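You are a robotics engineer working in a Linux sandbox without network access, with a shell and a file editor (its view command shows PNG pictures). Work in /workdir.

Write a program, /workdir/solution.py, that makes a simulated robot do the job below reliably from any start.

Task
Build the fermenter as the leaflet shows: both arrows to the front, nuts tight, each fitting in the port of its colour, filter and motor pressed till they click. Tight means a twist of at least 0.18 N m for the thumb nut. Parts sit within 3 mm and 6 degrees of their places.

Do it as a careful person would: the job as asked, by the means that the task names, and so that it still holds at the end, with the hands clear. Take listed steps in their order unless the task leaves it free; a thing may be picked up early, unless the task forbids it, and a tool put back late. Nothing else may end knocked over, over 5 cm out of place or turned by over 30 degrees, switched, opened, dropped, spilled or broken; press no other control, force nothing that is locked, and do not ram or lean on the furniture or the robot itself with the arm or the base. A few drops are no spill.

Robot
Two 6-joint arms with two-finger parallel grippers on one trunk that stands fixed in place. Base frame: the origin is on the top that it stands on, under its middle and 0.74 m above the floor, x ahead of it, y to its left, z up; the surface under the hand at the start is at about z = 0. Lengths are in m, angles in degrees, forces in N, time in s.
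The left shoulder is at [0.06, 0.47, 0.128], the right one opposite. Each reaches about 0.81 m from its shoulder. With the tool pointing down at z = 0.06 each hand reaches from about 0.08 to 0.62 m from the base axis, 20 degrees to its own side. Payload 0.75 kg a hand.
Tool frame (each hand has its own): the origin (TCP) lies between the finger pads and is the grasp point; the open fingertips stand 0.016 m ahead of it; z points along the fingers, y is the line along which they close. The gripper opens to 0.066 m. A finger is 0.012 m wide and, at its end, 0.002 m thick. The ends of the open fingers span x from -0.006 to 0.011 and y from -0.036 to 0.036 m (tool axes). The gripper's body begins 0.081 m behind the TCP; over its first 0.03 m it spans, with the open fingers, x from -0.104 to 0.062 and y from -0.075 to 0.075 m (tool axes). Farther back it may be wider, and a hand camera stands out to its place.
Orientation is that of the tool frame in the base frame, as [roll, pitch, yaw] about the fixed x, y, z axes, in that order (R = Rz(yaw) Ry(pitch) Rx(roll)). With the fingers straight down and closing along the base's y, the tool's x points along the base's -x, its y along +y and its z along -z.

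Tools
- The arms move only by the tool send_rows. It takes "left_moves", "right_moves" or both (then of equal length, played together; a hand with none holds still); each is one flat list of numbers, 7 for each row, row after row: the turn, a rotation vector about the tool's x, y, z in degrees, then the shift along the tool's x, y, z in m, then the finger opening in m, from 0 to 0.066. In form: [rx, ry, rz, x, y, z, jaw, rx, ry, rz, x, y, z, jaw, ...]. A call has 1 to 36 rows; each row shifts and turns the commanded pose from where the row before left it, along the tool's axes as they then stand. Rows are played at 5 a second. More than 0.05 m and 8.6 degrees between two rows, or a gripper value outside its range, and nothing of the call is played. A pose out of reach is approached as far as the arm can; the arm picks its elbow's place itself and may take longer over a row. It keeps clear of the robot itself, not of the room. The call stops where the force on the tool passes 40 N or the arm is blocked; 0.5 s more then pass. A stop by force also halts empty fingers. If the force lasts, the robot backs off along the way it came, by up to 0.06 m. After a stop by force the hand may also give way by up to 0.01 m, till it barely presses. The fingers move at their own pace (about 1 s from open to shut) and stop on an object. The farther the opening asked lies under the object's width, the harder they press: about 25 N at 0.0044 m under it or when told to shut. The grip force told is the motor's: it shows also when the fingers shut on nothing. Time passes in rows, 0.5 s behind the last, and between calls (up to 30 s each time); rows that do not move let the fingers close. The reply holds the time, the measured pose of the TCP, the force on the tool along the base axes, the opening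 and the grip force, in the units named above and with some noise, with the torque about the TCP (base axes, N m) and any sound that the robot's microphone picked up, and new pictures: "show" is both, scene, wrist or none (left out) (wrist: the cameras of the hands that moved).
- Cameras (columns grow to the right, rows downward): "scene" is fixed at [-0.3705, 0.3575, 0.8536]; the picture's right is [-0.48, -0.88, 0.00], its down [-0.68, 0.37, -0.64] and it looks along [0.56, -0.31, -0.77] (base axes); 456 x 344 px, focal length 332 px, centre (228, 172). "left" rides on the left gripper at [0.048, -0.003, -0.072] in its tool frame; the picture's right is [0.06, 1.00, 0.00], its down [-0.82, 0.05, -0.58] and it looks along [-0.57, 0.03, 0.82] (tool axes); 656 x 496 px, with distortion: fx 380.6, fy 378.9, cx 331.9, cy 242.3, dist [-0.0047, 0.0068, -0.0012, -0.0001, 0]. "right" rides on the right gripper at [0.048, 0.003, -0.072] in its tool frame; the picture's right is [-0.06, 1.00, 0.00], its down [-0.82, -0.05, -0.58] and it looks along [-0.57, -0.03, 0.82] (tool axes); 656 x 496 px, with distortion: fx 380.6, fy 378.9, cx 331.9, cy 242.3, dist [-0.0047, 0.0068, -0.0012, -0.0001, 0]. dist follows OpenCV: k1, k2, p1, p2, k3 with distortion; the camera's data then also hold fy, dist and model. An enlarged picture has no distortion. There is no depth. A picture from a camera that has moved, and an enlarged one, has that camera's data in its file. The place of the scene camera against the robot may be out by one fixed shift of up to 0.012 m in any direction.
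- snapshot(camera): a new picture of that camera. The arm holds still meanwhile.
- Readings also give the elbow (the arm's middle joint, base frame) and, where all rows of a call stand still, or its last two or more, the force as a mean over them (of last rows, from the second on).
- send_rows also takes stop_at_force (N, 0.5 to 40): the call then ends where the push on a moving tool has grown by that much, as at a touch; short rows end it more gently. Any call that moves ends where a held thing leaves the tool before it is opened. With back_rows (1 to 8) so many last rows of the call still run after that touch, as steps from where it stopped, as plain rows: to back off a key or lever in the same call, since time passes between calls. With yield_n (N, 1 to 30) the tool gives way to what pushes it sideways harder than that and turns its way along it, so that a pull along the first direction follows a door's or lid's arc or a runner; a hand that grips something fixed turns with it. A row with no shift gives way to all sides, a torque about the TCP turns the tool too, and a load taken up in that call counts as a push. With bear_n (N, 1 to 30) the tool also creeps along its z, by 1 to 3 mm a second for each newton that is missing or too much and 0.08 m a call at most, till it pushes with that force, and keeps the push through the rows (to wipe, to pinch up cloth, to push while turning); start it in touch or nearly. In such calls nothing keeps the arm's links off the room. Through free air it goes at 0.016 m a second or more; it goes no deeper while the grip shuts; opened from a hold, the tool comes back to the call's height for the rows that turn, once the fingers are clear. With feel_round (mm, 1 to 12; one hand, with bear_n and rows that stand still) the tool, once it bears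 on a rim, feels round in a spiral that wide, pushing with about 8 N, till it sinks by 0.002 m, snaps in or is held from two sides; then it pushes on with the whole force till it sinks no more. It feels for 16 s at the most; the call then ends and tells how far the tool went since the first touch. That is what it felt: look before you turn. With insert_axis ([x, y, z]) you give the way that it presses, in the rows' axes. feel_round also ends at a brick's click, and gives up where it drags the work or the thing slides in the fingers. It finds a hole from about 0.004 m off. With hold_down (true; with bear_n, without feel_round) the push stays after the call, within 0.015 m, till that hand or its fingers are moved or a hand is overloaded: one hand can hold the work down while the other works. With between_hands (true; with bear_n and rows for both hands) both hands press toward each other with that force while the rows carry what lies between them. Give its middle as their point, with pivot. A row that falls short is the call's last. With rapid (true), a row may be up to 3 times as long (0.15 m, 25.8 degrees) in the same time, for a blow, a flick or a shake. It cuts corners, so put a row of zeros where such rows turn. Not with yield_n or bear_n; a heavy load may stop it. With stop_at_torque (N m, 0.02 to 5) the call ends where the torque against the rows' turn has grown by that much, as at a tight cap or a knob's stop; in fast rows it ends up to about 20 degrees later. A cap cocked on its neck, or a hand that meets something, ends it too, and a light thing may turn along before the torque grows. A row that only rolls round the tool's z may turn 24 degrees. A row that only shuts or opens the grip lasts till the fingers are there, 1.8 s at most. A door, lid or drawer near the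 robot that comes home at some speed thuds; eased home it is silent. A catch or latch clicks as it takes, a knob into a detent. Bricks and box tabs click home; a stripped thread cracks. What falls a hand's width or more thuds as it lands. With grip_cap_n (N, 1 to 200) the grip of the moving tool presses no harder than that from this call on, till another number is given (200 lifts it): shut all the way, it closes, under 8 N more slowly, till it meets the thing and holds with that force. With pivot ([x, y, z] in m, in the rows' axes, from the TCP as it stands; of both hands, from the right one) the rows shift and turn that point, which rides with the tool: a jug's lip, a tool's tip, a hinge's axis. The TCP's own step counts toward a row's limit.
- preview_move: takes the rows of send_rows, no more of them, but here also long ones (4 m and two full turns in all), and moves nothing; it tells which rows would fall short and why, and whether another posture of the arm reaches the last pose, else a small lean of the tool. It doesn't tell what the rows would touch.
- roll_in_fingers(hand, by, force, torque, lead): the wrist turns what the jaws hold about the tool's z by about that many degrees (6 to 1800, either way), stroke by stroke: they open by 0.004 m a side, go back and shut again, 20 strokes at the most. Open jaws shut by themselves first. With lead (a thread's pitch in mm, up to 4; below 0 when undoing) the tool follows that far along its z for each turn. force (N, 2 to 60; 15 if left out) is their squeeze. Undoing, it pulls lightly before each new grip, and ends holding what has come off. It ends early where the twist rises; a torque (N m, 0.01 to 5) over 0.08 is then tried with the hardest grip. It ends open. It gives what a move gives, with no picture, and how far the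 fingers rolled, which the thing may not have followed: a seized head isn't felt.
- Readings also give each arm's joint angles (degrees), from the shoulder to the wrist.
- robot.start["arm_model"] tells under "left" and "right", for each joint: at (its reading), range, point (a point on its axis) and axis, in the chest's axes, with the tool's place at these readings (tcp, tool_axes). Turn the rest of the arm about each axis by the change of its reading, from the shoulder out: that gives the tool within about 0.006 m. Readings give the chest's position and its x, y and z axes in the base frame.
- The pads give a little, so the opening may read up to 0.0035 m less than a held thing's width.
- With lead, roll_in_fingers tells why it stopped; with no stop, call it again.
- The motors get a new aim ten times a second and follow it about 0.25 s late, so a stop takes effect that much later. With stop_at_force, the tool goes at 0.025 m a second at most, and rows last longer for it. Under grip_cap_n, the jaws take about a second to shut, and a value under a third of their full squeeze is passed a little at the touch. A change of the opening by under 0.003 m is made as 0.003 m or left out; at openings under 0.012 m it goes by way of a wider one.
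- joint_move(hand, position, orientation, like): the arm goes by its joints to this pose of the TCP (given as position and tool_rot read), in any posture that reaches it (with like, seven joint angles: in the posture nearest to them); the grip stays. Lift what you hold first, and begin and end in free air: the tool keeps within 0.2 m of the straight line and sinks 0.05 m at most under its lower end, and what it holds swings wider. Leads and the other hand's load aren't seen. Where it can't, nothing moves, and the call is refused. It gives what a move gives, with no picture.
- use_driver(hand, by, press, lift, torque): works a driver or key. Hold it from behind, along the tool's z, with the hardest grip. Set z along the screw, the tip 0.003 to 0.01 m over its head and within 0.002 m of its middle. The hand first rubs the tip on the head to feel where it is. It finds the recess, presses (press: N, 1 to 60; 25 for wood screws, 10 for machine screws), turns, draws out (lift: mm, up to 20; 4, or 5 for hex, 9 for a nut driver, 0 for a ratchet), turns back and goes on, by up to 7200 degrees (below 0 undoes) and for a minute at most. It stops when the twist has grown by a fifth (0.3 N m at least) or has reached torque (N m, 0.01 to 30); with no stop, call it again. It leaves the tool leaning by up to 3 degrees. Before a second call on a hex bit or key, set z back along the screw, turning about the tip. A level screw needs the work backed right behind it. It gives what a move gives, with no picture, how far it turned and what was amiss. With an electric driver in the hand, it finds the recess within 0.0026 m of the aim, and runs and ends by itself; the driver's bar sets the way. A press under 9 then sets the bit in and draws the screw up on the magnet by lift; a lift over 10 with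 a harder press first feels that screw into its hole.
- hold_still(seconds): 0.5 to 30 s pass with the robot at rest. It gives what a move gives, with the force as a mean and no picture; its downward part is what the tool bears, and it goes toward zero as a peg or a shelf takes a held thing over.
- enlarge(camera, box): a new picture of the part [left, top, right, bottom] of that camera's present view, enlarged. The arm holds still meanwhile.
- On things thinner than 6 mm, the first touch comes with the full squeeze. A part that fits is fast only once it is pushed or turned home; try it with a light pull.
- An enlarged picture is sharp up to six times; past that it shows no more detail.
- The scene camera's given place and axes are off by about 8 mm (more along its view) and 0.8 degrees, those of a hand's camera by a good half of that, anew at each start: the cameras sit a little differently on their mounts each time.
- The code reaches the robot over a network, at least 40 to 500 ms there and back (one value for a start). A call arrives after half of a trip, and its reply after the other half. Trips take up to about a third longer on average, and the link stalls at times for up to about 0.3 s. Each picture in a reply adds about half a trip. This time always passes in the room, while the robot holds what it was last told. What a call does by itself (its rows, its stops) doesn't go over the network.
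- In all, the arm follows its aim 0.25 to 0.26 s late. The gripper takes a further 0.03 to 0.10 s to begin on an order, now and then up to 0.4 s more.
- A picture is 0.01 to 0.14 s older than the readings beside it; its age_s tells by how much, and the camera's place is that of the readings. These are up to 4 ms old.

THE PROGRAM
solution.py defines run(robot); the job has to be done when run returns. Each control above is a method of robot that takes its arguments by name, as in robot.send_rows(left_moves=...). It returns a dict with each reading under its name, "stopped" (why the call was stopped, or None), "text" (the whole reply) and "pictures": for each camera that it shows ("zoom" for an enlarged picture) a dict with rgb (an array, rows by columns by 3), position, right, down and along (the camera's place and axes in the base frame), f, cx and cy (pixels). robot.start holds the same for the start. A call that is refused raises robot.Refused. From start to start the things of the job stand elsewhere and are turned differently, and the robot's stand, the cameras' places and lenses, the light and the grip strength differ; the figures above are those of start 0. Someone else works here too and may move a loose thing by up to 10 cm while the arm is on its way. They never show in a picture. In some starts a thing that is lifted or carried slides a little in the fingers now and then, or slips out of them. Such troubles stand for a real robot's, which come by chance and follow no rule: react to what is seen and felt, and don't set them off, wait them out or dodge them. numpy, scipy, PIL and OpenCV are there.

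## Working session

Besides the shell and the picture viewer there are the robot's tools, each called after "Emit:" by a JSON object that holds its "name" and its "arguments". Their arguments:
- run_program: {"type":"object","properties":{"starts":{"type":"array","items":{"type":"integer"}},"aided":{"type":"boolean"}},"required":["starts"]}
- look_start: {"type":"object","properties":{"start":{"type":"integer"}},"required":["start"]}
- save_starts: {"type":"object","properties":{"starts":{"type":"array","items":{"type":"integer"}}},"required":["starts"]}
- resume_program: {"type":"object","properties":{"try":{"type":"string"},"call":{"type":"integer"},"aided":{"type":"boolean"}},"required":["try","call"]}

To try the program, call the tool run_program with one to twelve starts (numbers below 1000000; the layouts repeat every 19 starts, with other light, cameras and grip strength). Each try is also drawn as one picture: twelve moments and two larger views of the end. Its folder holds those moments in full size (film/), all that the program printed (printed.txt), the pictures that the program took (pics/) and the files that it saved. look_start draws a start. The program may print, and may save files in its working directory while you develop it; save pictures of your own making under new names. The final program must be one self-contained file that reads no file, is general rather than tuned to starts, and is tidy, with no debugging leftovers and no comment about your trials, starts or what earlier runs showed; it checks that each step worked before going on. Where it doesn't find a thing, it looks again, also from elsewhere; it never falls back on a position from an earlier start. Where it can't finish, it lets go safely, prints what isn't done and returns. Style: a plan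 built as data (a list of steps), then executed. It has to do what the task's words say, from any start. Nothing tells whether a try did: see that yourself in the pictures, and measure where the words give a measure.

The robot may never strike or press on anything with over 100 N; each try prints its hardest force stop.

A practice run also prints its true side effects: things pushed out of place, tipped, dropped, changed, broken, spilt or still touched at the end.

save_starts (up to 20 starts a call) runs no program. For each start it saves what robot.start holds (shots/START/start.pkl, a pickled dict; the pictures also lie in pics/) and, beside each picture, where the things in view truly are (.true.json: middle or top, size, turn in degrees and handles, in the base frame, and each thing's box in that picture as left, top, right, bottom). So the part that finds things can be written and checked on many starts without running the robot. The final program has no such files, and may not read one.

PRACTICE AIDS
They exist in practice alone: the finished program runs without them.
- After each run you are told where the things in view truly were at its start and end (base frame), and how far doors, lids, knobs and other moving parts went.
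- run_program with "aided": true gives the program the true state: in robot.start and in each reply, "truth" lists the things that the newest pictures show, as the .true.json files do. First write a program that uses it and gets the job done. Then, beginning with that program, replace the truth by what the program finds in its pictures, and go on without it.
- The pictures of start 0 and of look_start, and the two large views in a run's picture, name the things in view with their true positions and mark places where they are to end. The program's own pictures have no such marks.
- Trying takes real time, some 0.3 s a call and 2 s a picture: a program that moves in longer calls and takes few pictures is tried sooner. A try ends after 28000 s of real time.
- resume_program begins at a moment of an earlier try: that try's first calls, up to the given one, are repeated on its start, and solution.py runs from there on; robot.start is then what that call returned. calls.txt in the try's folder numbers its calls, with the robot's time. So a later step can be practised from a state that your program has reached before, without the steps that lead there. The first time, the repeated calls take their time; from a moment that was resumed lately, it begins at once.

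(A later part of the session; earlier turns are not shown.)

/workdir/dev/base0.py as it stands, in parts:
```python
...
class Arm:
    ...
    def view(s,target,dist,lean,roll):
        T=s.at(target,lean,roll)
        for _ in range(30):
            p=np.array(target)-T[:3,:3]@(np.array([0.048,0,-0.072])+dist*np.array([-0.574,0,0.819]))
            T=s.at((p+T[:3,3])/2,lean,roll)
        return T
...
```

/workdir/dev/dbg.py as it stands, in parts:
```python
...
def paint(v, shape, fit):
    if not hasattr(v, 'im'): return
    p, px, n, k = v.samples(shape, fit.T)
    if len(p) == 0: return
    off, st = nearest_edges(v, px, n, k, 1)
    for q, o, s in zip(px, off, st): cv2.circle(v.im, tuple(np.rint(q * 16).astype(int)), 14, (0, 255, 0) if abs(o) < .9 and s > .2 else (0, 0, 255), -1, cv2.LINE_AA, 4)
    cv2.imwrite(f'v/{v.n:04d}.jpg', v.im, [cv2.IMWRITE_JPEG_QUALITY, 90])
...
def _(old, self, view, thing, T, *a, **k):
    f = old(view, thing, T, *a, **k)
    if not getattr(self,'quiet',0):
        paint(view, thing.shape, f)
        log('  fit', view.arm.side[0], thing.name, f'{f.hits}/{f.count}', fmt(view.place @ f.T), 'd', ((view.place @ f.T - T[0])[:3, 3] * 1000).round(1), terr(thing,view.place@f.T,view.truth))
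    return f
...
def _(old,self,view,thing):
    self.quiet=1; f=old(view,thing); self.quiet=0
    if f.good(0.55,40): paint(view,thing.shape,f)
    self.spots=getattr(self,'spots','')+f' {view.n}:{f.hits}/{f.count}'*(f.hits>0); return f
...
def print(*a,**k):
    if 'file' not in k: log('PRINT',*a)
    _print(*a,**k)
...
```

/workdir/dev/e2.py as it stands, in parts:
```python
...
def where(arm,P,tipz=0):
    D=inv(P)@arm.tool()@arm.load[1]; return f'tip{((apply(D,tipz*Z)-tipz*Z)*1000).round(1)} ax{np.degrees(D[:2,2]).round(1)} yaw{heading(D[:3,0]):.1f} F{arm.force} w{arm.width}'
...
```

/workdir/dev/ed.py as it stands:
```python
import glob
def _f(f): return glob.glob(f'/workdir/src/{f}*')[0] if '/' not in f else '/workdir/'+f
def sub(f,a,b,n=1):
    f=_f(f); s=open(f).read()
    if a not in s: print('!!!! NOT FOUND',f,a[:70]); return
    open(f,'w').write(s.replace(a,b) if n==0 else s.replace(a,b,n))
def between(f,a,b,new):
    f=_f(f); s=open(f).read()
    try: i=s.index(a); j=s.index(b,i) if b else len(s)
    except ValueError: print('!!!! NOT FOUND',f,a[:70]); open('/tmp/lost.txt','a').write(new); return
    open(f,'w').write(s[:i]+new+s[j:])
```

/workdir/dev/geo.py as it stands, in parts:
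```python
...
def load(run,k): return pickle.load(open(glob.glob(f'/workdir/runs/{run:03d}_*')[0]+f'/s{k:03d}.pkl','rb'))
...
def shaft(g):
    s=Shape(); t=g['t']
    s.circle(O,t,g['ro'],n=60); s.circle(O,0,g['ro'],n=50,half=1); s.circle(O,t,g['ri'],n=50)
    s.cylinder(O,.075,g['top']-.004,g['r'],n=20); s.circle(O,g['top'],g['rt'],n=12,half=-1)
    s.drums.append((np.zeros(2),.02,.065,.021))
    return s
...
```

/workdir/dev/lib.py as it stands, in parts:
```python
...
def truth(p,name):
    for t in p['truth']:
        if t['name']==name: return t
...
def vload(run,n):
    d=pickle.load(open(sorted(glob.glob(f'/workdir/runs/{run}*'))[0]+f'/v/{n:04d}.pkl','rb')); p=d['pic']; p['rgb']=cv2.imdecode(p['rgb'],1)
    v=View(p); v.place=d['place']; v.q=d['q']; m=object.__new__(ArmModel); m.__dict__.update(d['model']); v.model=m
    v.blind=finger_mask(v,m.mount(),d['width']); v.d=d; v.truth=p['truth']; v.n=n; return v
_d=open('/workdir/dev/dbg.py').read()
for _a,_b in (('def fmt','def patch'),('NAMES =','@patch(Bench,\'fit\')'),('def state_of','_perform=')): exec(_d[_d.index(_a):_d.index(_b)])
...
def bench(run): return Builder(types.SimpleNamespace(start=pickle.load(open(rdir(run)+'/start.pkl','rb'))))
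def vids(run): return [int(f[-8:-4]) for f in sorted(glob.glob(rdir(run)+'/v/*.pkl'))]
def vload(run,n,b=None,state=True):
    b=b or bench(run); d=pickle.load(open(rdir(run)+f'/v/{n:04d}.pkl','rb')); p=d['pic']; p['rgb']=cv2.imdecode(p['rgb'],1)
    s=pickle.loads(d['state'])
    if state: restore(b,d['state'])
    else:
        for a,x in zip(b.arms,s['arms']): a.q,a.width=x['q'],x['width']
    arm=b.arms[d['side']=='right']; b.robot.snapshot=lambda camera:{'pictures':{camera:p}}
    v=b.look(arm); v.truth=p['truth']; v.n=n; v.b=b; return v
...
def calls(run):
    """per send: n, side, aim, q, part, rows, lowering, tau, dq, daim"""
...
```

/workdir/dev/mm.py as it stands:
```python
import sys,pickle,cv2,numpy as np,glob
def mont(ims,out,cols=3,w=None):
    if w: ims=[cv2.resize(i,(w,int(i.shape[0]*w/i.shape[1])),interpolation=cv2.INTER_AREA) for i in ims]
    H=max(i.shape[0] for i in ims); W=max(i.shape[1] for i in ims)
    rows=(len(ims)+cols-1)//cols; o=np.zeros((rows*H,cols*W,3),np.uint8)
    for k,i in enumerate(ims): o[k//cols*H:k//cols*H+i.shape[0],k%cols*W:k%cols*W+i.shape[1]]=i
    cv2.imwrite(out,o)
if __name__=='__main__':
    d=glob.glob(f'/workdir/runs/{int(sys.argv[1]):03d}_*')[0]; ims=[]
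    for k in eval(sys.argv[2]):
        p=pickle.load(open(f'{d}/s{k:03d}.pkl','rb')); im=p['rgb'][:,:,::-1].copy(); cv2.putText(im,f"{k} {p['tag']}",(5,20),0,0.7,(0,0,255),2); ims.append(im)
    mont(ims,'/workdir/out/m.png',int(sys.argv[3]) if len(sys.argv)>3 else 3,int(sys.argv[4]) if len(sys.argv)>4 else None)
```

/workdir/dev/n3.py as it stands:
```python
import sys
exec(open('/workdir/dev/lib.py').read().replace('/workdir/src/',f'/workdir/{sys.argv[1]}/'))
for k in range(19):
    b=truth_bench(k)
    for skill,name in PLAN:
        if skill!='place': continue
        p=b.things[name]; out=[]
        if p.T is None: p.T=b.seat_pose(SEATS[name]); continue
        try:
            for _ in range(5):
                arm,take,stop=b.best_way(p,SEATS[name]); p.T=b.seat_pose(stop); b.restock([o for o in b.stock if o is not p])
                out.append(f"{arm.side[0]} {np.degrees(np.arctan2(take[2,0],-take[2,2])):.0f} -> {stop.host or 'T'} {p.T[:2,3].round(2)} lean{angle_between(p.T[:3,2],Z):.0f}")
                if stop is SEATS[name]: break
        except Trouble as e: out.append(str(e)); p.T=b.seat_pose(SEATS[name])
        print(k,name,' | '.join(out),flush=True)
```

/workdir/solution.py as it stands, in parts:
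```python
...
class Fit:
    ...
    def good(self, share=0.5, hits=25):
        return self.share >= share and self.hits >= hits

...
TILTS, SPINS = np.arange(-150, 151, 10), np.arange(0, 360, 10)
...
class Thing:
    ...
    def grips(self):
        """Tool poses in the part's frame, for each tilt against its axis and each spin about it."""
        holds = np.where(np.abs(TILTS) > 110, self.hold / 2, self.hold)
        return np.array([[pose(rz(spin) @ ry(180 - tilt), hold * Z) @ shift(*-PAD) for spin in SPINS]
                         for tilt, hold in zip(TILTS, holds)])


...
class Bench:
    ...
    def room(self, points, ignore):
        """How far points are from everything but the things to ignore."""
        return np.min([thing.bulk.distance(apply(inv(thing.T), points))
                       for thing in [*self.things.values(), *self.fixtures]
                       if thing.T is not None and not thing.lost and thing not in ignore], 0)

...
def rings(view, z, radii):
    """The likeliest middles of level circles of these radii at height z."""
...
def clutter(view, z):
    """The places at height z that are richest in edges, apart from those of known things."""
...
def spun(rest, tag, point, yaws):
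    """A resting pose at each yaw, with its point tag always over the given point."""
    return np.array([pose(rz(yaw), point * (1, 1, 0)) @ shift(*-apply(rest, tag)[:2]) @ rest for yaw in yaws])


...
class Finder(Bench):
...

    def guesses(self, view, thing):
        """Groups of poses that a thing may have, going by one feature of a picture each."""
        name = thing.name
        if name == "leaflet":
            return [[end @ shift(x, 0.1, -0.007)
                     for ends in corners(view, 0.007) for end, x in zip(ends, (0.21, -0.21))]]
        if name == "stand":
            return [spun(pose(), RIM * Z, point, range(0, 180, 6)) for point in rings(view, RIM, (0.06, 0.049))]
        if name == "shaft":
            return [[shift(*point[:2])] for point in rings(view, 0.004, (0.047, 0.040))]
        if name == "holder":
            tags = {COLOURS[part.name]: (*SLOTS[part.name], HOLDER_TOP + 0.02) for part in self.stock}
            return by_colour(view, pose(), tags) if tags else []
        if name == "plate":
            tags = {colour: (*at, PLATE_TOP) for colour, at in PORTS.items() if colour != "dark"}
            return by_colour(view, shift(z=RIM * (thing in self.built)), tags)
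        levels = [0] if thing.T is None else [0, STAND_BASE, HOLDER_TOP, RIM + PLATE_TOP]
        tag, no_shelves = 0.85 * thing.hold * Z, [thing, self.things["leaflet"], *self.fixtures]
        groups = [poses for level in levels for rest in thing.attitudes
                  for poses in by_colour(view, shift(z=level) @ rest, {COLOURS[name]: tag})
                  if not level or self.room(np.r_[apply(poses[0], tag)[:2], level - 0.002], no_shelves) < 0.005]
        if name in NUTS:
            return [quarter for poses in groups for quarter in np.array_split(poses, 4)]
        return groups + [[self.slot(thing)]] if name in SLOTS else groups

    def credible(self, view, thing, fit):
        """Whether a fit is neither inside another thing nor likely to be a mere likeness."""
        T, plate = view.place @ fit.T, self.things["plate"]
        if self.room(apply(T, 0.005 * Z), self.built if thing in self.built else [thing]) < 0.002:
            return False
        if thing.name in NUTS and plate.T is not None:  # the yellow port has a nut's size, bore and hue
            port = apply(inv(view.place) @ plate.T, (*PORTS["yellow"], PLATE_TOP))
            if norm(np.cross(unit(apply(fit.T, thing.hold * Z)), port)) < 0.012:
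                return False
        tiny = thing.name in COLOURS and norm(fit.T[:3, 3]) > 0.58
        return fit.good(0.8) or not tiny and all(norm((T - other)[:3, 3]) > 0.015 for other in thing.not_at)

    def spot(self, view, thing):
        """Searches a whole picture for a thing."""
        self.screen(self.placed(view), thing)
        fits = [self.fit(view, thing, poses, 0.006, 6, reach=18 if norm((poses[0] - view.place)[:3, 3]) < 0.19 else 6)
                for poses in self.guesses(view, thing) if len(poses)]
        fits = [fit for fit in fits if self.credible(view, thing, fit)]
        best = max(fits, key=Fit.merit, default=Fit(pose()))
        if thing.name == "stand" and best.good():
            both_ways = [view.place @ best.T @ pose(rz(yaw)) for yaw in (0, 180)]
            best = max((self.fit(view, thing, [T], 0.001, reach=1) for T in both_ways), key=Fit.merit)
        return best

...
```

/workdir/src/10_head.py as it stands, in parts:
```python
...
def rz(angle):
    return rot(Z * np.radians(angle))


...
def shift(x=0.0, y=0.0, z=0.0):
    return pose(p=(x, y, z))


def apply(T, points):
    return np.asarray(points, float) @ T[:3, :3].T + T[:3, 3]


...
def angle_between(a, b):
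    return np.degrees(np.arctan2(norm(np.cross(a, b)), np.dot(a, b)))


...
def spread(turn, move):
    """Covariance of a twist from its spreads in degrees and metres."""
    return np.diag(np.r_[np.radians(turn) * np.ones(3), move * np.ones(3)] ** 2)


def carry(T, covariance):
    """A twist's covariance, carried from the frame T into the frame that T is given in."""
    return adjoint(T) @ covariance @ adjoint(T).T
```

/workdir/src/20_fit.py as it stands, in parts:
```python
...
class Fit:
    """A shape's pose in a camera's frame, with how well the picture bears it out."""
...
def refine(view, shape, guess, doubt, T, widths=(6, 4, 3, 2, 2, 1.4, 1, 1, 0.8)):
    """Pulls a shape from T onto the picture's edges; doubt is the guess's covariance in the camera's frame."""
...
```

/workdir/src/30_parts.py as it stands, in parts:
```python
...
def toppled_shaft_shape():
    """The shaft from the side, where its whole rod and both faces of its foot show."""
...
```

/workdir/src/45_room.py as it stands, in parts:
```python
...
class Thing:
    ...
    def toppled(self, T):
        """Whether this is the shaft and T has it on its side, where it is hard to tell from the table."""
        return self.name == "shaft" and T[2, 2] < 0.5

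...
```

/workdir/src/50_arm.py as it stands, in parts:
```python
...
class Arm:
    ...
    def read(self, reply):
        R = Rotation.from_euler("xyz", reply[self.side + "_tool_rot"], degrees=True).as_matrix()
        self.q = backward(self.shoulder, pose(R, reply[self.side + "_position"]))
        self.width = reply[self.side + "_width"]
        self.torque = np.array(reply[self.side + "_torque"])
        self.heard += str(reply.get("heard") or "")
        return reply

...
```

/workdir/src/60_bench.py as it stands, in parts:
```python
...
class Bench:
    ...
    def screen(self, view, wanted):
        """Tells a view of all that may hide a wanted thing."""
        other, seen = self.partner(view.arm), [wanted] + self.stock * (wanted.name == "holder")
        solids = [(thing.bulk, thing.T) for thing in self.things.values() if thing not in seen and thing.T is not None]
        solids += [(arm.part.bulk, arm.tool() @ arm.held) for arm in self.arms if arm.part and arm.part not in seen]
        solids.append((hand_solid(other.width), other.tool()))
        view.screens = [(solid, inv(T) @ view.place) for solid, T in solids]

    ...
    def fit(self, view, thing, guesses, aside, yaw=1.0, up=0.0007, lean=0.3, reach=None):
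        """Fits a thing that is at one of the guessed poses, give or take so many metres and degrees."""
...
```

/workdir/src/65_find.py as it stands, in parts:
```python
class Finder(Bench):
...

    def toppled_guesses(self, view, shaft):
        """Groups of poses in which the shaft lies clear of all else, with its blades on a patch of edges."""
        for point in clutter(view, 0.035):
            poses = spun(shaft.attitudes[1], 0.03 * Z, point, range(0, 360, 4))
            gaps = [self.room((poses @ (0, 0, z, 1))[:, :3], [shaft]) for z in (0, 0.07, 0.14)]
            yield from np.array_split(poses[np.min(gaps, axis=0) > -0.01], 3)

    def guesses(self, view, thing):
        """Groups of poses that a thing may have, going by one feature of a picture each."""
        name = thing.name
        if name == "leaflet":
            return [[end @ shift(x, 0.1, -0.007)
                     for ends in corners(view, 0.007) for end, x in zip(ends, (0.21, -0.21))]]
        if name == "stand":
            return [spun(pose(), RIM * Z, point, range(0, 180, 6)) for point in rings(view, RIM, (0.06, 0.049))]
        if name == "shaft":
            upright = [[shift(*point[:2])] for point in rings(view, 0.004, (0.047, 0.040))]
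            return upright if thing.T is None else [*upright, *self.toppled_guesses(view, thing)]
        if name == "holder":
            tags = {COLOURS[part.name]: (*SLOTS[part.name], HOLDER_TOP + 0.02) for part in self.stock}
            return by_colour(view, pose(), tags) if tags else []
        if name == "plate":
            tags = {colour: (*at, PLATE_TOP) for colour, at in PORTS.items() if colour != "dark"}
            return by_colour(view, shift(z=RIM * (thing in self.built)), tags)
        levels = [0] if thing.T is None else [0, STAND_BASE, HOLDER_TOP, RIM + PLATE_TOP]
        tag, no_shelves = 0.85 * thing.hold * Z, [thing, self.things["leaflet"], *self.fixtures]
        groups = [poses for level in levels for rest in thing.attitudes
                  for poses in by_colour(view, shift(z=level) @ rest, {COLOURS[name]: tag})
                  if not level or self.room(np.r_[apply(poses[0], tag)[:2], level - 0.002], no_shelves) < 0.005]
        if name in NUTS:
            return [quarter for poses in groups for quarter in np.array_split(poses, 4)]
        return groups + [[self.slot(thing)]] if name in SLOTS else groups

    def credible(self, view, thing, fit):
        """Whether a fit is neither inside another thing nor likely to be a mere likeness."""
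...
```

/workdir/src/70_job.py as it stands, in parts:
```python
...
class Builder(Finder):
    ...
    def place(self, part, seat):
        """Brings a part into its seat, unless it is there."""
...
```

```bash
cd /workdir && cat > dev/l8.py <<'EOF'
"""does a polish help?"""
exec(open('/workdir/dev/lib.py').read()); cv2.setNumThreads(1)
YAW={1:112,3:-55,5:172.5,8:-129,11:77,12:-121,15:-155,17:-160.5}
for s in map(int,sys.argv[1:]):
    run=f'059_start{s}'; b=bench(run); sh=b.things['shaft']; out=''; S=toppled_shaft_shape()
    c=np.array(truth({'truth':vload(run,vids(run)[-1],b).truth},'stirrer shaft')['centre']); t=time.time()
    for k,n in enumerate(vids(run)[-19:]):
        v=vload(run,n,b); out+=' ||'*(k==13); b.screen(v,sh)
        if v.K[0,0]>450: continue
        F=[b.fit(v,sh,g,0.008,6) for g in b.toppled_guesses(v,sh) if len(g)]
        F=sorted([f for f in F if b.credible(v,sh,f)],key=Fit.merit)[-1:]
        for f in F:
            doubt=carry(inv(v.place)@shift(*apply(v.place@f.T,0.07*Z)),spread(np.array([0.5,0.5,4]),np.array([0.006,0.006,0.002])))
            g=max([f]+[refine(v,S,f.T,doubt,f.T@shift(0,y,z),(2,1.4,1,1,0.8)) for y in np.arange(-0.006,0.0061,0.002) for z in (-0.004,0,0.004)],key=Fit.merit)
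            e=[]
            for h in (f,g):
                T=v.place@h.T; d=norm(apply(T,0.073*Z)-c); ok=d<0.018 and angle_between(T[:3,2]*(1,1,0),rz(YAW[s])[:,0])<8; e.append(d*1000)
            if ok or g.share>0.45 or k>12: out+=f" {n}:{'T' if ok else 'f(%d)'%e[1]}{f.share:.2f}"+(f">{g.share:.2f}" if g.share>f.share+0.02 else '')+(f"/{g.count}" if g.count<140 else '')
    print(s,out,f'{(time.time()-t)/17:.1f}s',flush=True)
EOF
(python dev/l8.py 1 3 5 8 > out/a.txt &  python dev/l8.py 11 12 15 17 > out/b.txt; wait); cat out/a.txt out/b.txt
```

```text
1  60:T0.58>0.60 62:f(30)0.47>0.50/110 64:T0.57 73:T0.44>0.47 75:T0.57/115 80:T0.61/122 82:T0.50>0.59 84:T0.58 || 88:T0.58 91:T0.51>0.56 94:T0.57 97:T0.61 6.4s
3  58:T0.64 73:T0.52 80:T0.43>0.59 82:f(453)0.45 || 87:T0.46>0.70 90:T0.34 93:T0.74 96:T0.34>0.45 5.3s
5  77:T0.59 81:T0.68 83:f(366)0.45>0.50 85:T0.60>0.62 97:T0.54>0.60/99 99:T0.58 101:T0.53>0.57 || 105:T0.56 108:T0.42>0.46 111:T0.47>0.52 114:T0.59 6.0s
8  59:T0.61 61:T0.47>0.54 63:T0.62>0.65 65:T0.55 67:f(82)0.41>0.50/122 || 87:T0.78 90:T0.43>0.63 93:T0.49>0.64 95:T0.71 5.3s
11  60:T0.62 64:T0.55>0.58 66:T0.67>0.70 75:T0.62/106 80:T0.35>0.39 82:T0.61 || 88:T0.74 91:T0.68 94:T0.60>0.62 97:T0.67 7.4s
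12  63:T0.53 65:T0.47>0.49 67:T0.51 69:T0.55/128 71:T0.56 76:f(88)0.49/95 78:f(68)0.51/109 80:T0.64>0.67/64 83:f(72)0.44>0.74 85:T0.48 87:T0.61>0.64 || 91:T0.52>0.62 94:T0.60 97:T0.41 100:T0.61 5.7s
15  82:T0.53 86:T0.60 88:f(72)0.45>0.53 90:T0.48>0.51 95:f(319)0.51/112 102:T0.50>0.53 104:T0.67 106:T0.58 || 110:T0.51 113:T0.46>0.60 116:T0.55 119:f(76)0.37>0.44 6.0s
17  69:T0.54 73:T0.55>0.57 75:T0.74 77:f(215)0.48>0.59 84:f(14)0.42>0.49/117 89:T0.53>0.55 91:T0.56>0.59 93:T0.66/131 || 97:T0.42/139 100:T0.54>0.57 103:T0.47>0.53 106:T0.53 5.3s
```

```bash
cd /workdir && python - <<'EOF'
exec(open('/workdir/dev/ed.py').read())
between('65','''    def toppled_guesses(''','''    def guesses(''','')
sub('65','''            upright = [[shift(*point[:2])] for point in rings(view, 0.004, (0.047, 0.040))]
            return upright if thing.T is None else [*upright, *self.toppled_guesses(view, thing)]
''','''            return [[shift(*point[:2])] for point in rings(view, 0.004, (0.047, 0.040))]
''')
sub('65','''    def credible(self''','''    def toppled_fits(self, view, shaft):
        """Fits of the shaft on its side, clear of all else, with its blades on a patch of edges."""
        for point in clutter(view, 0.035):
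            poses = spun(shaft.attitudes[1], 0.03 * Z, point, range(0, 360, 4))
            gaps = np.min([self.room((poses @ (0, 0, z, 1))[:, :3], [shaft]) for z in (0, 0.07, 0.14)], axis=0)
            for third in filter(len, np.array_split(poses[gaps > -0.01], 3)):
                yield self.fit(view, shaft, third, 0.008, 6)

    def credible(self''')
sub('65','''        fits = [fit for fit in fits if self.credible''','''        if thing.name == "shaft" and thing.T is not None and not any(fit.good(0.7, 80) for fit in fits):
            fits += self.toppled_fits(view, thing)
        fits = [fit for fit in fits if self.credible''')
sub('45','''        holds = np.where(np.abs(TILTS) > 110, self.hold / 2, self.hold)
''','''        steep, share = (50, 0.75) if self.name == "shaft" else (110, 0.5)
        holds = self.hold * np.where(np.abs(TILTS) > steep, share, 1)
''')
sub('dev/dbg.py','paint(view, thing.shape, f)','paint(view, toppled_shaft_shape() if thing.toppled(T[0]) else thing.shape, f)')
sub('dev/dbg.py','if f.good(0.55,40): paint(view,thing.shape,f)','if f.good(0.5,40): paint(view,toppled_shaft_shape() if thing.toppled(view.place@f.T) else thing.shape,f)')
EOF
cat > dev/res.sh <<'EOF'
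#!/bin/bash
# build for resuming the lay-down runs; picks the run whose arm readings match
cd /workdir
(cat src/*.py dev/dbg.py dev/lay.py; cat <<'PY'
_run2=run
def run(robot):
    global RESUME
    import glob,re
    best=[]
    for d in glob.glob('/workdir/runs/059_start*'):
        n=pickle.load(open(d+'/state/place_shaft.pkl','rb'))[0]; t=float([l for l in open(d+'/calls.txt') if l.startswith(f'{n} ')][0].split()[1])
        best.append((abs(t-robot.start['time_s']),os.path.basename(d)))
    RESUME=(min(best)[1],('place','shaft')); _print(RESUME); _run2(robot)
PY
) > solution.py
EOF
bash dev/res.sh; for s in 1 3 5 8 11 12 15 17; do n=$(grep "RESUME AT" runs/059_start$s/log.txt | cut -d' ' -f1); echo $s $(grep "^$n " runs/059_start$s/calls.txt); done; python dev/n3.py src > out/a.txt & python dev/n3.py src_old10 > out/b.txt; wait; diff out/a.txt out/b.txt && echo plans same
```

```text
1 58 155.5 s send_rows
3 56 160.6 s send_rows
5 75 250.5 s send_rows
8 57 154.3 s send_rows
11 58 165.0 s send_rows
12 61 155.4 s send_rows
15 80 234.5 s send_rows
17 67 178.9 s send_rows
plans same
```

Emit:
{"name": "resume_program", "arguments": {"try": "059_start1", "call": 58, "aided": true}}

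```text
start 1: the program ran to its end; ended at 262 s after 48 calls; force stops 0; side effects: none; picture: runs/060_start1/film.png
truly, at the start (base frame, m): stirrer shaft middle [0.278, 0.176, 0.073], turned -12.0 degrees; head plate middle [0.06, 0.198, 0.017], turned 100.0 degrees; acidity probe middle [0.247, -0.389, 0.082], turned -84.0 degrees; oxygen probe middle [0.241, -0.335, 0.082], turned -84.0 degrees; temperature probe middle [0.186, -0.341, 0.084], turned -84.0 degrees; air pipe middle [0.18, -0.286, 0.079], turned -84.0 degrees; condenser middle [0.235, -0.28, 0.131], turned -84.0 degrees; thumb nut middle [0.15, 0.347, 0.009], turned -88.0 degrees; thumb nut middle [0.18, 0.295, 0.009], turned 129.0 degrees; air filter middle [0.192, -0.395, 0.122], turned 96.0 degrees; stirrer motor middle [0.035, -0.254, 0.018], turned 71.0 degrees; reagent jar cap middle [0.548, 0.56, 0.098], turned -75.0 degrees; probe holder middle [0.213, -0.338, 0.057], turned -84.0 degrees; reagent jar middle [0.548, 0.56, 0.052], turned -75.0 degrees; glass slide carton middle [0.548, -0.63, 0.014], turned -83.0 degrees; leaflet middle [0.491, 0.164, 0.133], turned -85.0 degrees
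truly, at the end (base frame, m): stirrer shaft middle [0.168, -0.049, 0.109], turned 74.0 degrees; head plate middle [0.06, 0.198, 0.017], turned 100.0 degrees; acidity probe middle [0.247, -0.389, 0.082], turned -84.0 degrees; oxygen probe middle [0.241, -0.335, 0.082], turned -84.0 degrees; temperature probe middle [0.186, -0.341, 0.084], turned -84.0 degrees; air pipe middle [0.18, -0.286, 0.079], turned -84.0 degrees; condenser middle [0.235, -0.28, 0.131], turned -84.0 degrees; air filter middle [0.192, -0.395, 0.122], turned 96.0 degrees; stirrer motor middle [0.035, -0.254, 0.018], turned 71.0 degrees; fermenter stand middle [0.168, -0.05, 0.079], turned -90.0 degrees; probe holder middle [0.213, -0.338, 0.057], turned -84.0 degrees; leaflet middle [0.491, 0.164, 0.133], turned -85.0 degrees
('059_start1', ('place', 'shaft'))
```

Emit:
{"name": "resume_program", "arguments": {"try": "059_start15", "call": 80, "aided": true}}

```text
start 15: the program ran to its end; ended at 433 s after 60 calls; force stops 0; side effects: none; picture: runs/061_start15/film.png
truly, at the start (base frame, m): stirrer shaft middle [0.283, 0.203, 0.073], turned -88.0 degrees; head plate middle [0.111, 0.234, 0.017], turned 1.0 degrees; acidity probe middle [0.262, -0.325, 0.082], turned -74.0 degrees; oxygen probe middle [0.246, -0.272, 0.082], turned -74.0 degrees; temperature probe middle [0.193, -0.287, 0.084], turned -74.0 degrees; air pipe middle [0.177, -0.235, 0.079], turned -74.0 degrees; condenser middle [0.231, -0.219, 0.131], turned -74.0 degrees; thumb nut middle [0.326, 0.373, 0.009], turned 102.0 degrees; air filter middle [0.208, -0.34, 0.122], turned 106.0 degrees; stirrer motor middle [0.018, -0.292, 0.018], turned 89.0 degrees; probe holder middle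 [0.219, -0.28, 0.057], turned -74.0 degrees; fermenter stand middle [0.168, 0.0, 0.079], turned -90.0 degrees; leaflet middle [0.487, 0.298, 0.133], turned -85.0 degrees
truly, at the end (base frame, m): stirrer shaft middle [0.168, -0.001, 0.109], turned 74.0 degrees; head plate middle [0.111, 0.234, 0.017], turned 1.0 degrees; acidity probe middle [0.262, -0.325, 0.082], turned -74.0 degrees; oxygen probe middle [0.246, -0.272, 0.082], turned -74.0 degrees; temperature probe middle [0.193, -0.287, 0.084], turned -74.0 degrees; air pipe middle [0.177, -0.235, 0.079], turned -74.0 degrees; condenser middle [0.231, -0.219, 0.131], turned -74.0 degrees; thumb nut middle [0.185, 0.359, 0.009], turned 72.0 degrees; thumb nut middle [0.326, 0.373, 0.009], turned 102.0 degrees; air filter middle [0.208, -0.34, 0.122], turned 106.0 degrees; stirrer motor middle [0.018, -0.292, 0.018], turned 89.0 degrees; fermenter stand middle [0.168, 0.0, 0.079], turned -90.0 degrees; probe holder middle [0.219, -0.28, 0.057], turned -74.0 degrees
('059_start15', ('place', 'shaft'))
place shaft: the shaft is not where it was
```

Emit:
{"name": "resume_program", "arguments": {"try": "059_start3", "call": 56, "aided": true}}

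```text
start 3: the program ran to its end; ended at 384 s after 100 calls; force stops 0; side effects: none; picture: runs/062_start3/film.png
truly, at the start (base frame, m): stirrer shaft middle [0.319, 0.0, 0.073], turned 88.0 degrees; head plate middle [0.035, 0.268, 0.017], turned 136.0 degrees; acidity probe middle [0.257, -0.327, 0.082], turned -89.0 degrees; oxygen probe middle [0.256, -0.272, 0.082], turned -89.0 degrees; temperature probe middle [0.2, -0.273, 0.084], turned -89.0 degrees; air pipe middle [0.199, -0.218, 0.079], turned -89.0 degrees; condenser middle [0.255, -0.217, 0.131], turned -89.0 degrees; thumb nut middle [0.279, 0.19, 0.009], turned 96.0 degrees; thumb nut middle [0.234, 0.25, 0.009], turned 66.0 degrees; air filter middle [0.201, -0.328, 0.122], turned 91.0 degrees; stirrer motor middle [0.095, -0.195, 0.018], turned 20.0 degrees; probe holder middle [0.228, -0.273, 0.057], turned -89.0 degrees; reagent jar cap middle [0.548, 0.56, 0.098], turned -75.0 degrees; reagent jar middle [0.548, 0.56, 0.052], turned -75.0 degrees; leaflet middle [0.502, 0.177, 0.133], turned -88.0 degrees; fermenter stand middle [0.168, -0.05, 0.079], turned -90.0 degrees
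truly, at the end (base frame, m): stirrer shaft middle [0.168, -0.05, 0.109], turned -175.0 degrees; head plate middle [0.035, 0.268, 0.017], turned 136.0 degrees; acidity probe middle [0.257, -0.327, 0.082], turned -89.0 degrees; oxygen probe middle [0.256, -0.272, 0.082], turned -89.0 degrees; temperature probe middle [0.2, -0.273, 0.084], turned -89.0 degrees; air pipe middle [0.199, -0.218, 0.079], turned -89.0 degrees; condenser middle [0.255, -0.217, 0.131], turned -89.0 degrees; thumb nut middle [0.279, 0.19, 0.009], turned 96.0 degrees; thumb nut middle [0.234, 0.25, 0.009], turned 66.0 degrees; air filter middle [0.201, -0.328, 0.122], turned 91.0 degrees; stirrer motor middle [0.095, -0.195, 0.018], turned 20.0 degrees; fermenter stand middle [0.168, -0.05, 0.079], turned -90.0 degrees; probe holder middle [0.228, -0.273, 0.057], turned -89.0 degrees; leaflet middle [0.502, 0.177, 0.133], turned -88.0 degrees
('059_start3', ('place', 'shaft'))
place shaft: the shaft is not where it was
place shaft: the shaft is not where it was
```

Emit:
{"name": "resume_program", "arguments": {"try": "059_start5", "call": 75, "aided": true}}

```text
start 5: the program ran to its end; ended at 389 s after 59 calls; force stops 0; side effects: none; picture: runs/063_start5/film.png
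truly, at the start (base frame, m): stirrer shaft middle [0.19, 0.284, 0.073], turned -65.0 degrees; head plate middle [0.018, 0.277, 0.017], turned -114.0 degrees; acidity probe middle [0.332, -0.281, 0.082], turned -72.0 degrees; oxygen probe middle [0.314, -0.229, 0.082], turned -72.0 degrees; temperature probe middle [0.261, -0.247, 0.084], turned -72.0 degrees; air pipe middle [0.244, -0.195, 0.079], turned -72.0 degrees; condenser middle [0.297, -0.177, 0.131], turned -72.0 degrees; thumb nut middle [0.184, 0.4, 0.009], turned 147.0 degrees; thumb nut middle [0.24, 0.378, 0.009], turned 77.0 degrees; air filter middle [0.279, -0.299, 0.122], turned 108.0 degrees; stirrer motor middle [0.096, -0.184, 0.018], turned 106.0 degrees; probe holder middle [0.288, -0.238, 0.057], turned -72.0 degrees; fermenter stand middle [0.168, 0.05, 0.079], turned -90.0 degrees; leaflet middle [0.452, 0.331, 0.133], turned -76.0 degrees
truly, at the end (base frame, m): stirrer shaft middle [0.168, 0.051, 0.109], turned -137.0 degrees; head plate middle [0.018, 0.277, 0.017], turned -114.0 degrees; acidity probe middle [0.332, -0.281, 0.082], turned -72.0 degrees; oxygen probe middle [0.314, -0.229, 0.082], turned -72.0 degrees; temperature probe middle [0.261, -0.247, 0.084], turned -72.0 degrees; air pipe middle [0.244, -0.195, 0.079], turned -72.0 degrees; condenser middle [0.297, -0.177, 0.131], turned -72.0 degrees; thumb nut middle [0.184, 0.4, 0.009], turned 147.0 degrees; thumb nut middle [0.24, 0.378, 0.009], turned 77.0 degrees; air filter middle [0.279, -0.299, 0.122], turned 108.0 degrees; stirrer motor middle [0.096, -0.184, 0.018], turned 106.0 degrees; fermenter stand middle [0.168, 0.05, 0.079], turned -90.0 degrees; probe holder middle [0.288, -0.238, 0.057], turned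 -72.0 degrees; leaflet middle [0.452, 0.331, 0.133], turned -76.0 degrees
('059_start5', ('place', 'shaft'))
place shaft: the shaft is not where it was
```

Emit:
{"name": "resume_program", "arguments": {"try": "059_start8", "call": 57, "aided": true}}

```text
start 8: the program ran to its end; ended at 595 s after 117 calls; force stops 0; side effects: none; picture: runs/064_start8/film.png
truly, at the start (base frame, m): stirrer shaft middle [0.178, 0.243, 0.073], turned 91.0 degrees; head plate middle [0.017, 0.275, 0.017], turned 98.0 degrees; acidity probe middle [0.281, -0.235, 0.082], turned -73.0 degrees; temperature probe middle [0.211, -0.199, 0.084], turned -73.0 degrees; air pipe middle [0.194, -0.147, 0.079], turned -73.0 degrees; condenser middle [0.248, -0.13, 0.131], turned -73.0 degrees; thumb nut middle [0.257, 0.323, 0.009], turned 74.0 degrees; thumb nut middle [0.212, 0.407, 0.009], turned -64.0 degrees; air filter middle [0.227, -0.252, 0.122], turned 107.0 degrees; stirrer motor middle [0.078, -0.283, 0.018], turned -113.0 degrees; probe holder middle [0.237, -0.191, 0.057], turned -73.0 degrees; fermenter stand middle [0.168, 0.05, 0.079], turned -90.0 degrees; leaflet middle [0.405, 0.369, 0.133], turned -88.0 degrees; glass slide carton middle [0.548, -0.53, 0.014], turned -83.0 degrees
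truly, at the end (base frame, m): stirrer shaft middle [0.228, 0.313, 0.025], turned 131.0 degrees; head plate middle [0.017, 0.275, 0.017], turned 98.0 degrees; acidity probe middle [0.281, -0.235, 0.082], turned -73.0 degrees; temperature probe middle [0.211, -0.199, 0.084], turned -73.0 degrees; air pipe middle [0.194, -0.147, 0.079], turned -73.0 degrees; condenser middle [0.248, -0.13, 0.131], turned -73.0 degrees; thumb nut middle [0.257, 0.323, 0.009], turned 74.0 degrees; thumb nut middle [0.212, 0.407, 0.009], turned -64.0 degrees; air filter middle [0.227, -0.252, 0.122], turned 107.0 degrees; stirrer motor middle [0.078, -0.283, 0.018], turned -113.0 degrees; leaflet middle [0.424, 0.365, 0.133], turned -90.0 degrees; probe holder middle [0.237, -0.191, 0.057], turned -73.0 degrees; reagent jar cap middle [0.548, 0.66, 0.098], turned -75.0 degrees; glass slide carton middle [0.548, -0.53, 0.014], turned -83.0 degrees; reagent jar middle [0.548, 0.66, 0.052], turned -75.0 degrees
('059_start8', ('place', 'shaft'))
place shaft: the shaft is not where it was
place shaft: the shaft is not where it was
place shaft: the shaft is not where it was
place shaft: the shaft is not where it was
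place shaft: the shaft is not where it was
place shaft: the shaft is not where it was
place shaft: the shaft is not where it was
place shaft: the shaft is not where it was
place shaft: the shaft is not where it was
Not done: place shaft, place plate, place first nut, tighten first nut, place second nut, tighten second nut, place red, place blue, place yellow, place green, place condenser, place filter, click filter, place motor, click motor
```

Emit:
{"name": "resume_program", "arguments": {"try": "059_start11", "call": 58, "aided": true}}

```text
start 11: the program ran to its end; ended at 649 s after 117 calls; force stops 0; side effects: none; picture: runs/065_start11/film.png
truly, at the start (base frame, m): stirrer shaft middle [0.285, 0.144, 0.073], turned -175.0 degrees; head plate middle [0.039, 0.256, 0.017], turned -74.0 degrees; oxygen probe middle [0.317, -0.286, 0.082], turned -119.0 degrees; temperature probe middle [0.268, -0.259, 0.084], turned -119.0 degrees; air pipe middle [0.295, -0.211, 0.079], turned -119.0 degrees; condenser middle [0.344, -0.238, 0.131], turned -119.0 degrees; thumb nut middle [0.162, 0.218, 0.009], turned 85.0 degrees; thumb nut middle [0.332, 0.275, 0.009], turned 95.0 degrees; air filter middle [0.241, -0.307, 0.122], turned 61.0 degrees; stirrer motor middle [0.05, -0.288, 0.018], turned -84.0 degrees; probe holder middle [0.293, -0.272, 0.057], turned -119.0 degrees; reagent jar cap middle [0.548, 0.56, 0.098], turned -75.0 degrees; reagent jar middle [0.548, 0.56, 0.052], turned -75.0 degrees; leaflet middle [0.504, 0.219, 0.133], turned -85.0 degrees; fermenter stand middle [0.168, -0.05, 0.079], turned -90.0 degrees; glass slide carton middle [0.548, -0.63, 0.014], turned -83.0 degrees
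truly, at the end (base frame, m): stirrer shaft middle [0.227, 0.127, 0.024], turned -54.0 degrees; head plate middle [0.039, 0.256, 0.017], turned -74.0 degrees; acidity probe middle [0.29, -0.334, 0.082], turned -119.0 degrees; oxygen probe middle [0.317, -0.286, 0.082], turned -119.0 degrees; temperature probe middle [0.268, -0.259, 0.084], turned -119.0 degrees; air pipe middle [0.295, -0.211, 0.079], turned -119.0 degrees; condenser middle [0.344, -0.238, 0.131], turned -119.0 degrees; thumb nut middle [0.162, 0.218, 0.009], turned 85.0 degrees; thumb nut middle [0.332, 0.275, 0.009], turned 95.0 degrees; air filter middle [0.241, -0.307, 0.122], turned 61.0 degrees; stirrer motor middle [0.05, -0.288, 0.018], turned -84.0 degrees; probe holder middle [0.293, -0.272, 0.057], turned -119.0 degrees; reagent jar cap middle [0.548, 0.56, 0.098], turned -75.0 degrees; reagent jar middle [0.548, 0.56, 0.052], turned -75.0 degrees; leaflet middle [0.504, 0.219, 0.133], turned -85.0 degrees
('059_start11', ('place', 'shaft'))
place shaft: the shaft is not where it was
place shaft: the shaft is not where it was
place shaft: the shaft is not where it was
place shaft: the shaft is not where it was
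place shaft: the shaft is not where it was
place shaft: the shaft is not where it was
place shaft: the shaft is not where it was
place shaft: the shaft is not where it was
place shaft: the shaft is not where it was
Not done: place shaft, place plate, place first nut, tighten first nut, place second nut, tighten second nut, place red, place blue, place yellow, place green, place condenser, place filter, click filter, place motor, click motor
```

Emit:
{"name": "resume_program", "arguments": {"try": "059_start12", "call": 61, "aided": true}}

```text
start 12: the program ran to its end; ended at 295 s after 58 calls; force stops 0; side effects: none; picture: runs/066_start12/film.png
truly, at the start (base frame, m): stirrer shaft middle [0.196, 0.166, 0.073], turned -47.0 degrees; head plate middle [0.037, 0.25, 0.017], turned -99.0 degrees; acidity probe middle [0.353, -0.384, 0.082], turned -83.0 degrees; oxygen probe middle [0.346, -0.33, 0.082], turned -83.0 degrees; temperature probe middle [0.29, -0.337, 0.084], turned -83.0 degrees; air pipe middle [0.284, -0.282, 0.079], turned -83.0 degrees; condenser middle [0.339, -0.275, 0.131], turned -83.0 degrees; thumb nut middle [0.151, 0.304, 0.009], turned -18.0 degrees; thumb nut middle [0.201, 0.284, 0.009], turned -112.0 degrees; air filter middle [0.297, -0.391, 0.122], turned 97.0 degrees; stirrer motor middle [0.055, -0.258, 0.018], turned -122.0 degrees; probe holder middle [0.318, -0.333, 0.057], turned -83.0 degrees; reagent jar cap middle [0.548, 0.56, 0.098], turned -75.0 degrees; reagent jar middle [0.548, 0.56, 0.052], turned -75.0 degrees; glass slide carton middle [0.548, -0.63, 0.014], turned -83.0 degrees
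truly, at the end (base frame, m): stirrer shaft middle [0.167, -0.05, 0.109], turned -166.0 degrees; head plate middle [0.037, 0.25, 0.017], turned -99.0 degrees; acidity probe middle [0.353, -0.384, 0.082], turned -83.0 degrees; temperature probe middle [0.29, -0.337, 0.084], turned -83.0 degrees; air pipe middle [0.284, -0.282, 0.079], turned -83.0 degrees; thumb nut middle [0.151, 0.304, 0.009], turned -18.0 degrees; thumb nut middle [0.201, 0.284, 0.009], turned -112.0 degrees; air filter middle [0.297, -0.391, 0.122], turned 97.0 degrees; stirrer motor middle [0.055, -0.258, 0.018], turned -122.0 degrees; fermenter stand middle [0.168, -0.05, 0.079], turned -90.0 degrees; leaflet middle [0.438, 0.093, 0.133], turned -77.0 degrees; probe holder middle [0.318, -0.333, 0.057], turned -83.0 degrees
('059_start12', ('place', 'shaft'))
```

Emit:
{"name": "resume_program", "arguments": {"try": "059_start17", "call": 67, "aided": true}}

```text
start 17: the program ran to its end; ended at 454 s after 108 calls; force stops 0; side effects: none; picture: runs/067_start17/film.png
truly, at the start (base frame, m): stirrer shaft middle [0.229, 0.133, 0.073], turned -84.0 degrees; head plate middle [0.025, 0.225, 0.017], turned -136.0 degrees; acidity probe middle [0.372, -0.278, 0.082], turned -81.0 degrees; oxygen probe middle [0.363, -0.224, 0.082], turned -81.0 degrees; temperature probe middle [0.308, -0.233, 0.084], turned -81.0 degrees; air pipe middle [0.299, -0.179, 0.079], turned -81.0 degrees; condenser middle [0.354, -0.17, 0.131], turned -81.0 degrees; thumb nut middle [0.179, 0.275, 0.009], turned 91.0 degrees; thumb nut middle [0.261, 0.239, 0.009], turned 140.0 degrees; air filter middle [0.317, -0.287, 0.122], turned 99.0 degrees; stirrer motor middle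 [0.033, -0.251, 0.018], turned 29.0 degrees; probe holder middle [0.335, -0.229, 0.057], turned -81.0 degrees; fermenter stand middle [0.168, -0.05, 0.079], turned -90.0 degrees; leaflet middle [0.473, 0.201, 0.133], turned -85.0 degrees
truly, at the end (base frame, m): stirrer shaft middle [0.168, -0.05, 0.109], turned 132.0 degrees; head plate middle [0.025, 0.225, 0.017], turned -136.0 degrees; acidity probe middle [0.372, -0.278, 0.082], turned -81.0 degrees; temperature probe middle [0.308, -0.233, 0.084], turned -81.0 degrees; air pipe middle [0.299, -0.179, 0.079], turned -81.0 degrees; condenser middle [0.354, -0.17, 0.131], turned -81.0 degrees; thumb nut middle [0.179, 0.275, 0.009], turned 91.0 degrees; thumb nut middle [0.261, 0.239, 0.009], turned 140.0 degrees; stirrer motor middle [0.033, -0.251, 0.018], turned 29.0 degrees; fermenter stand middle [0.168, -0.05, 0.079], turned -90.0 degrees; probe holder middle [0.335, -0.229, 0.057], turned -81.0 degrees; leaflet middle [0.473, 0.201, 0.133], turned -85.0 degrees
('059_start17', ('place', 'shaft'))
place shaft: the shaft is not where it was
place shaft: the shaft is not where it was
```

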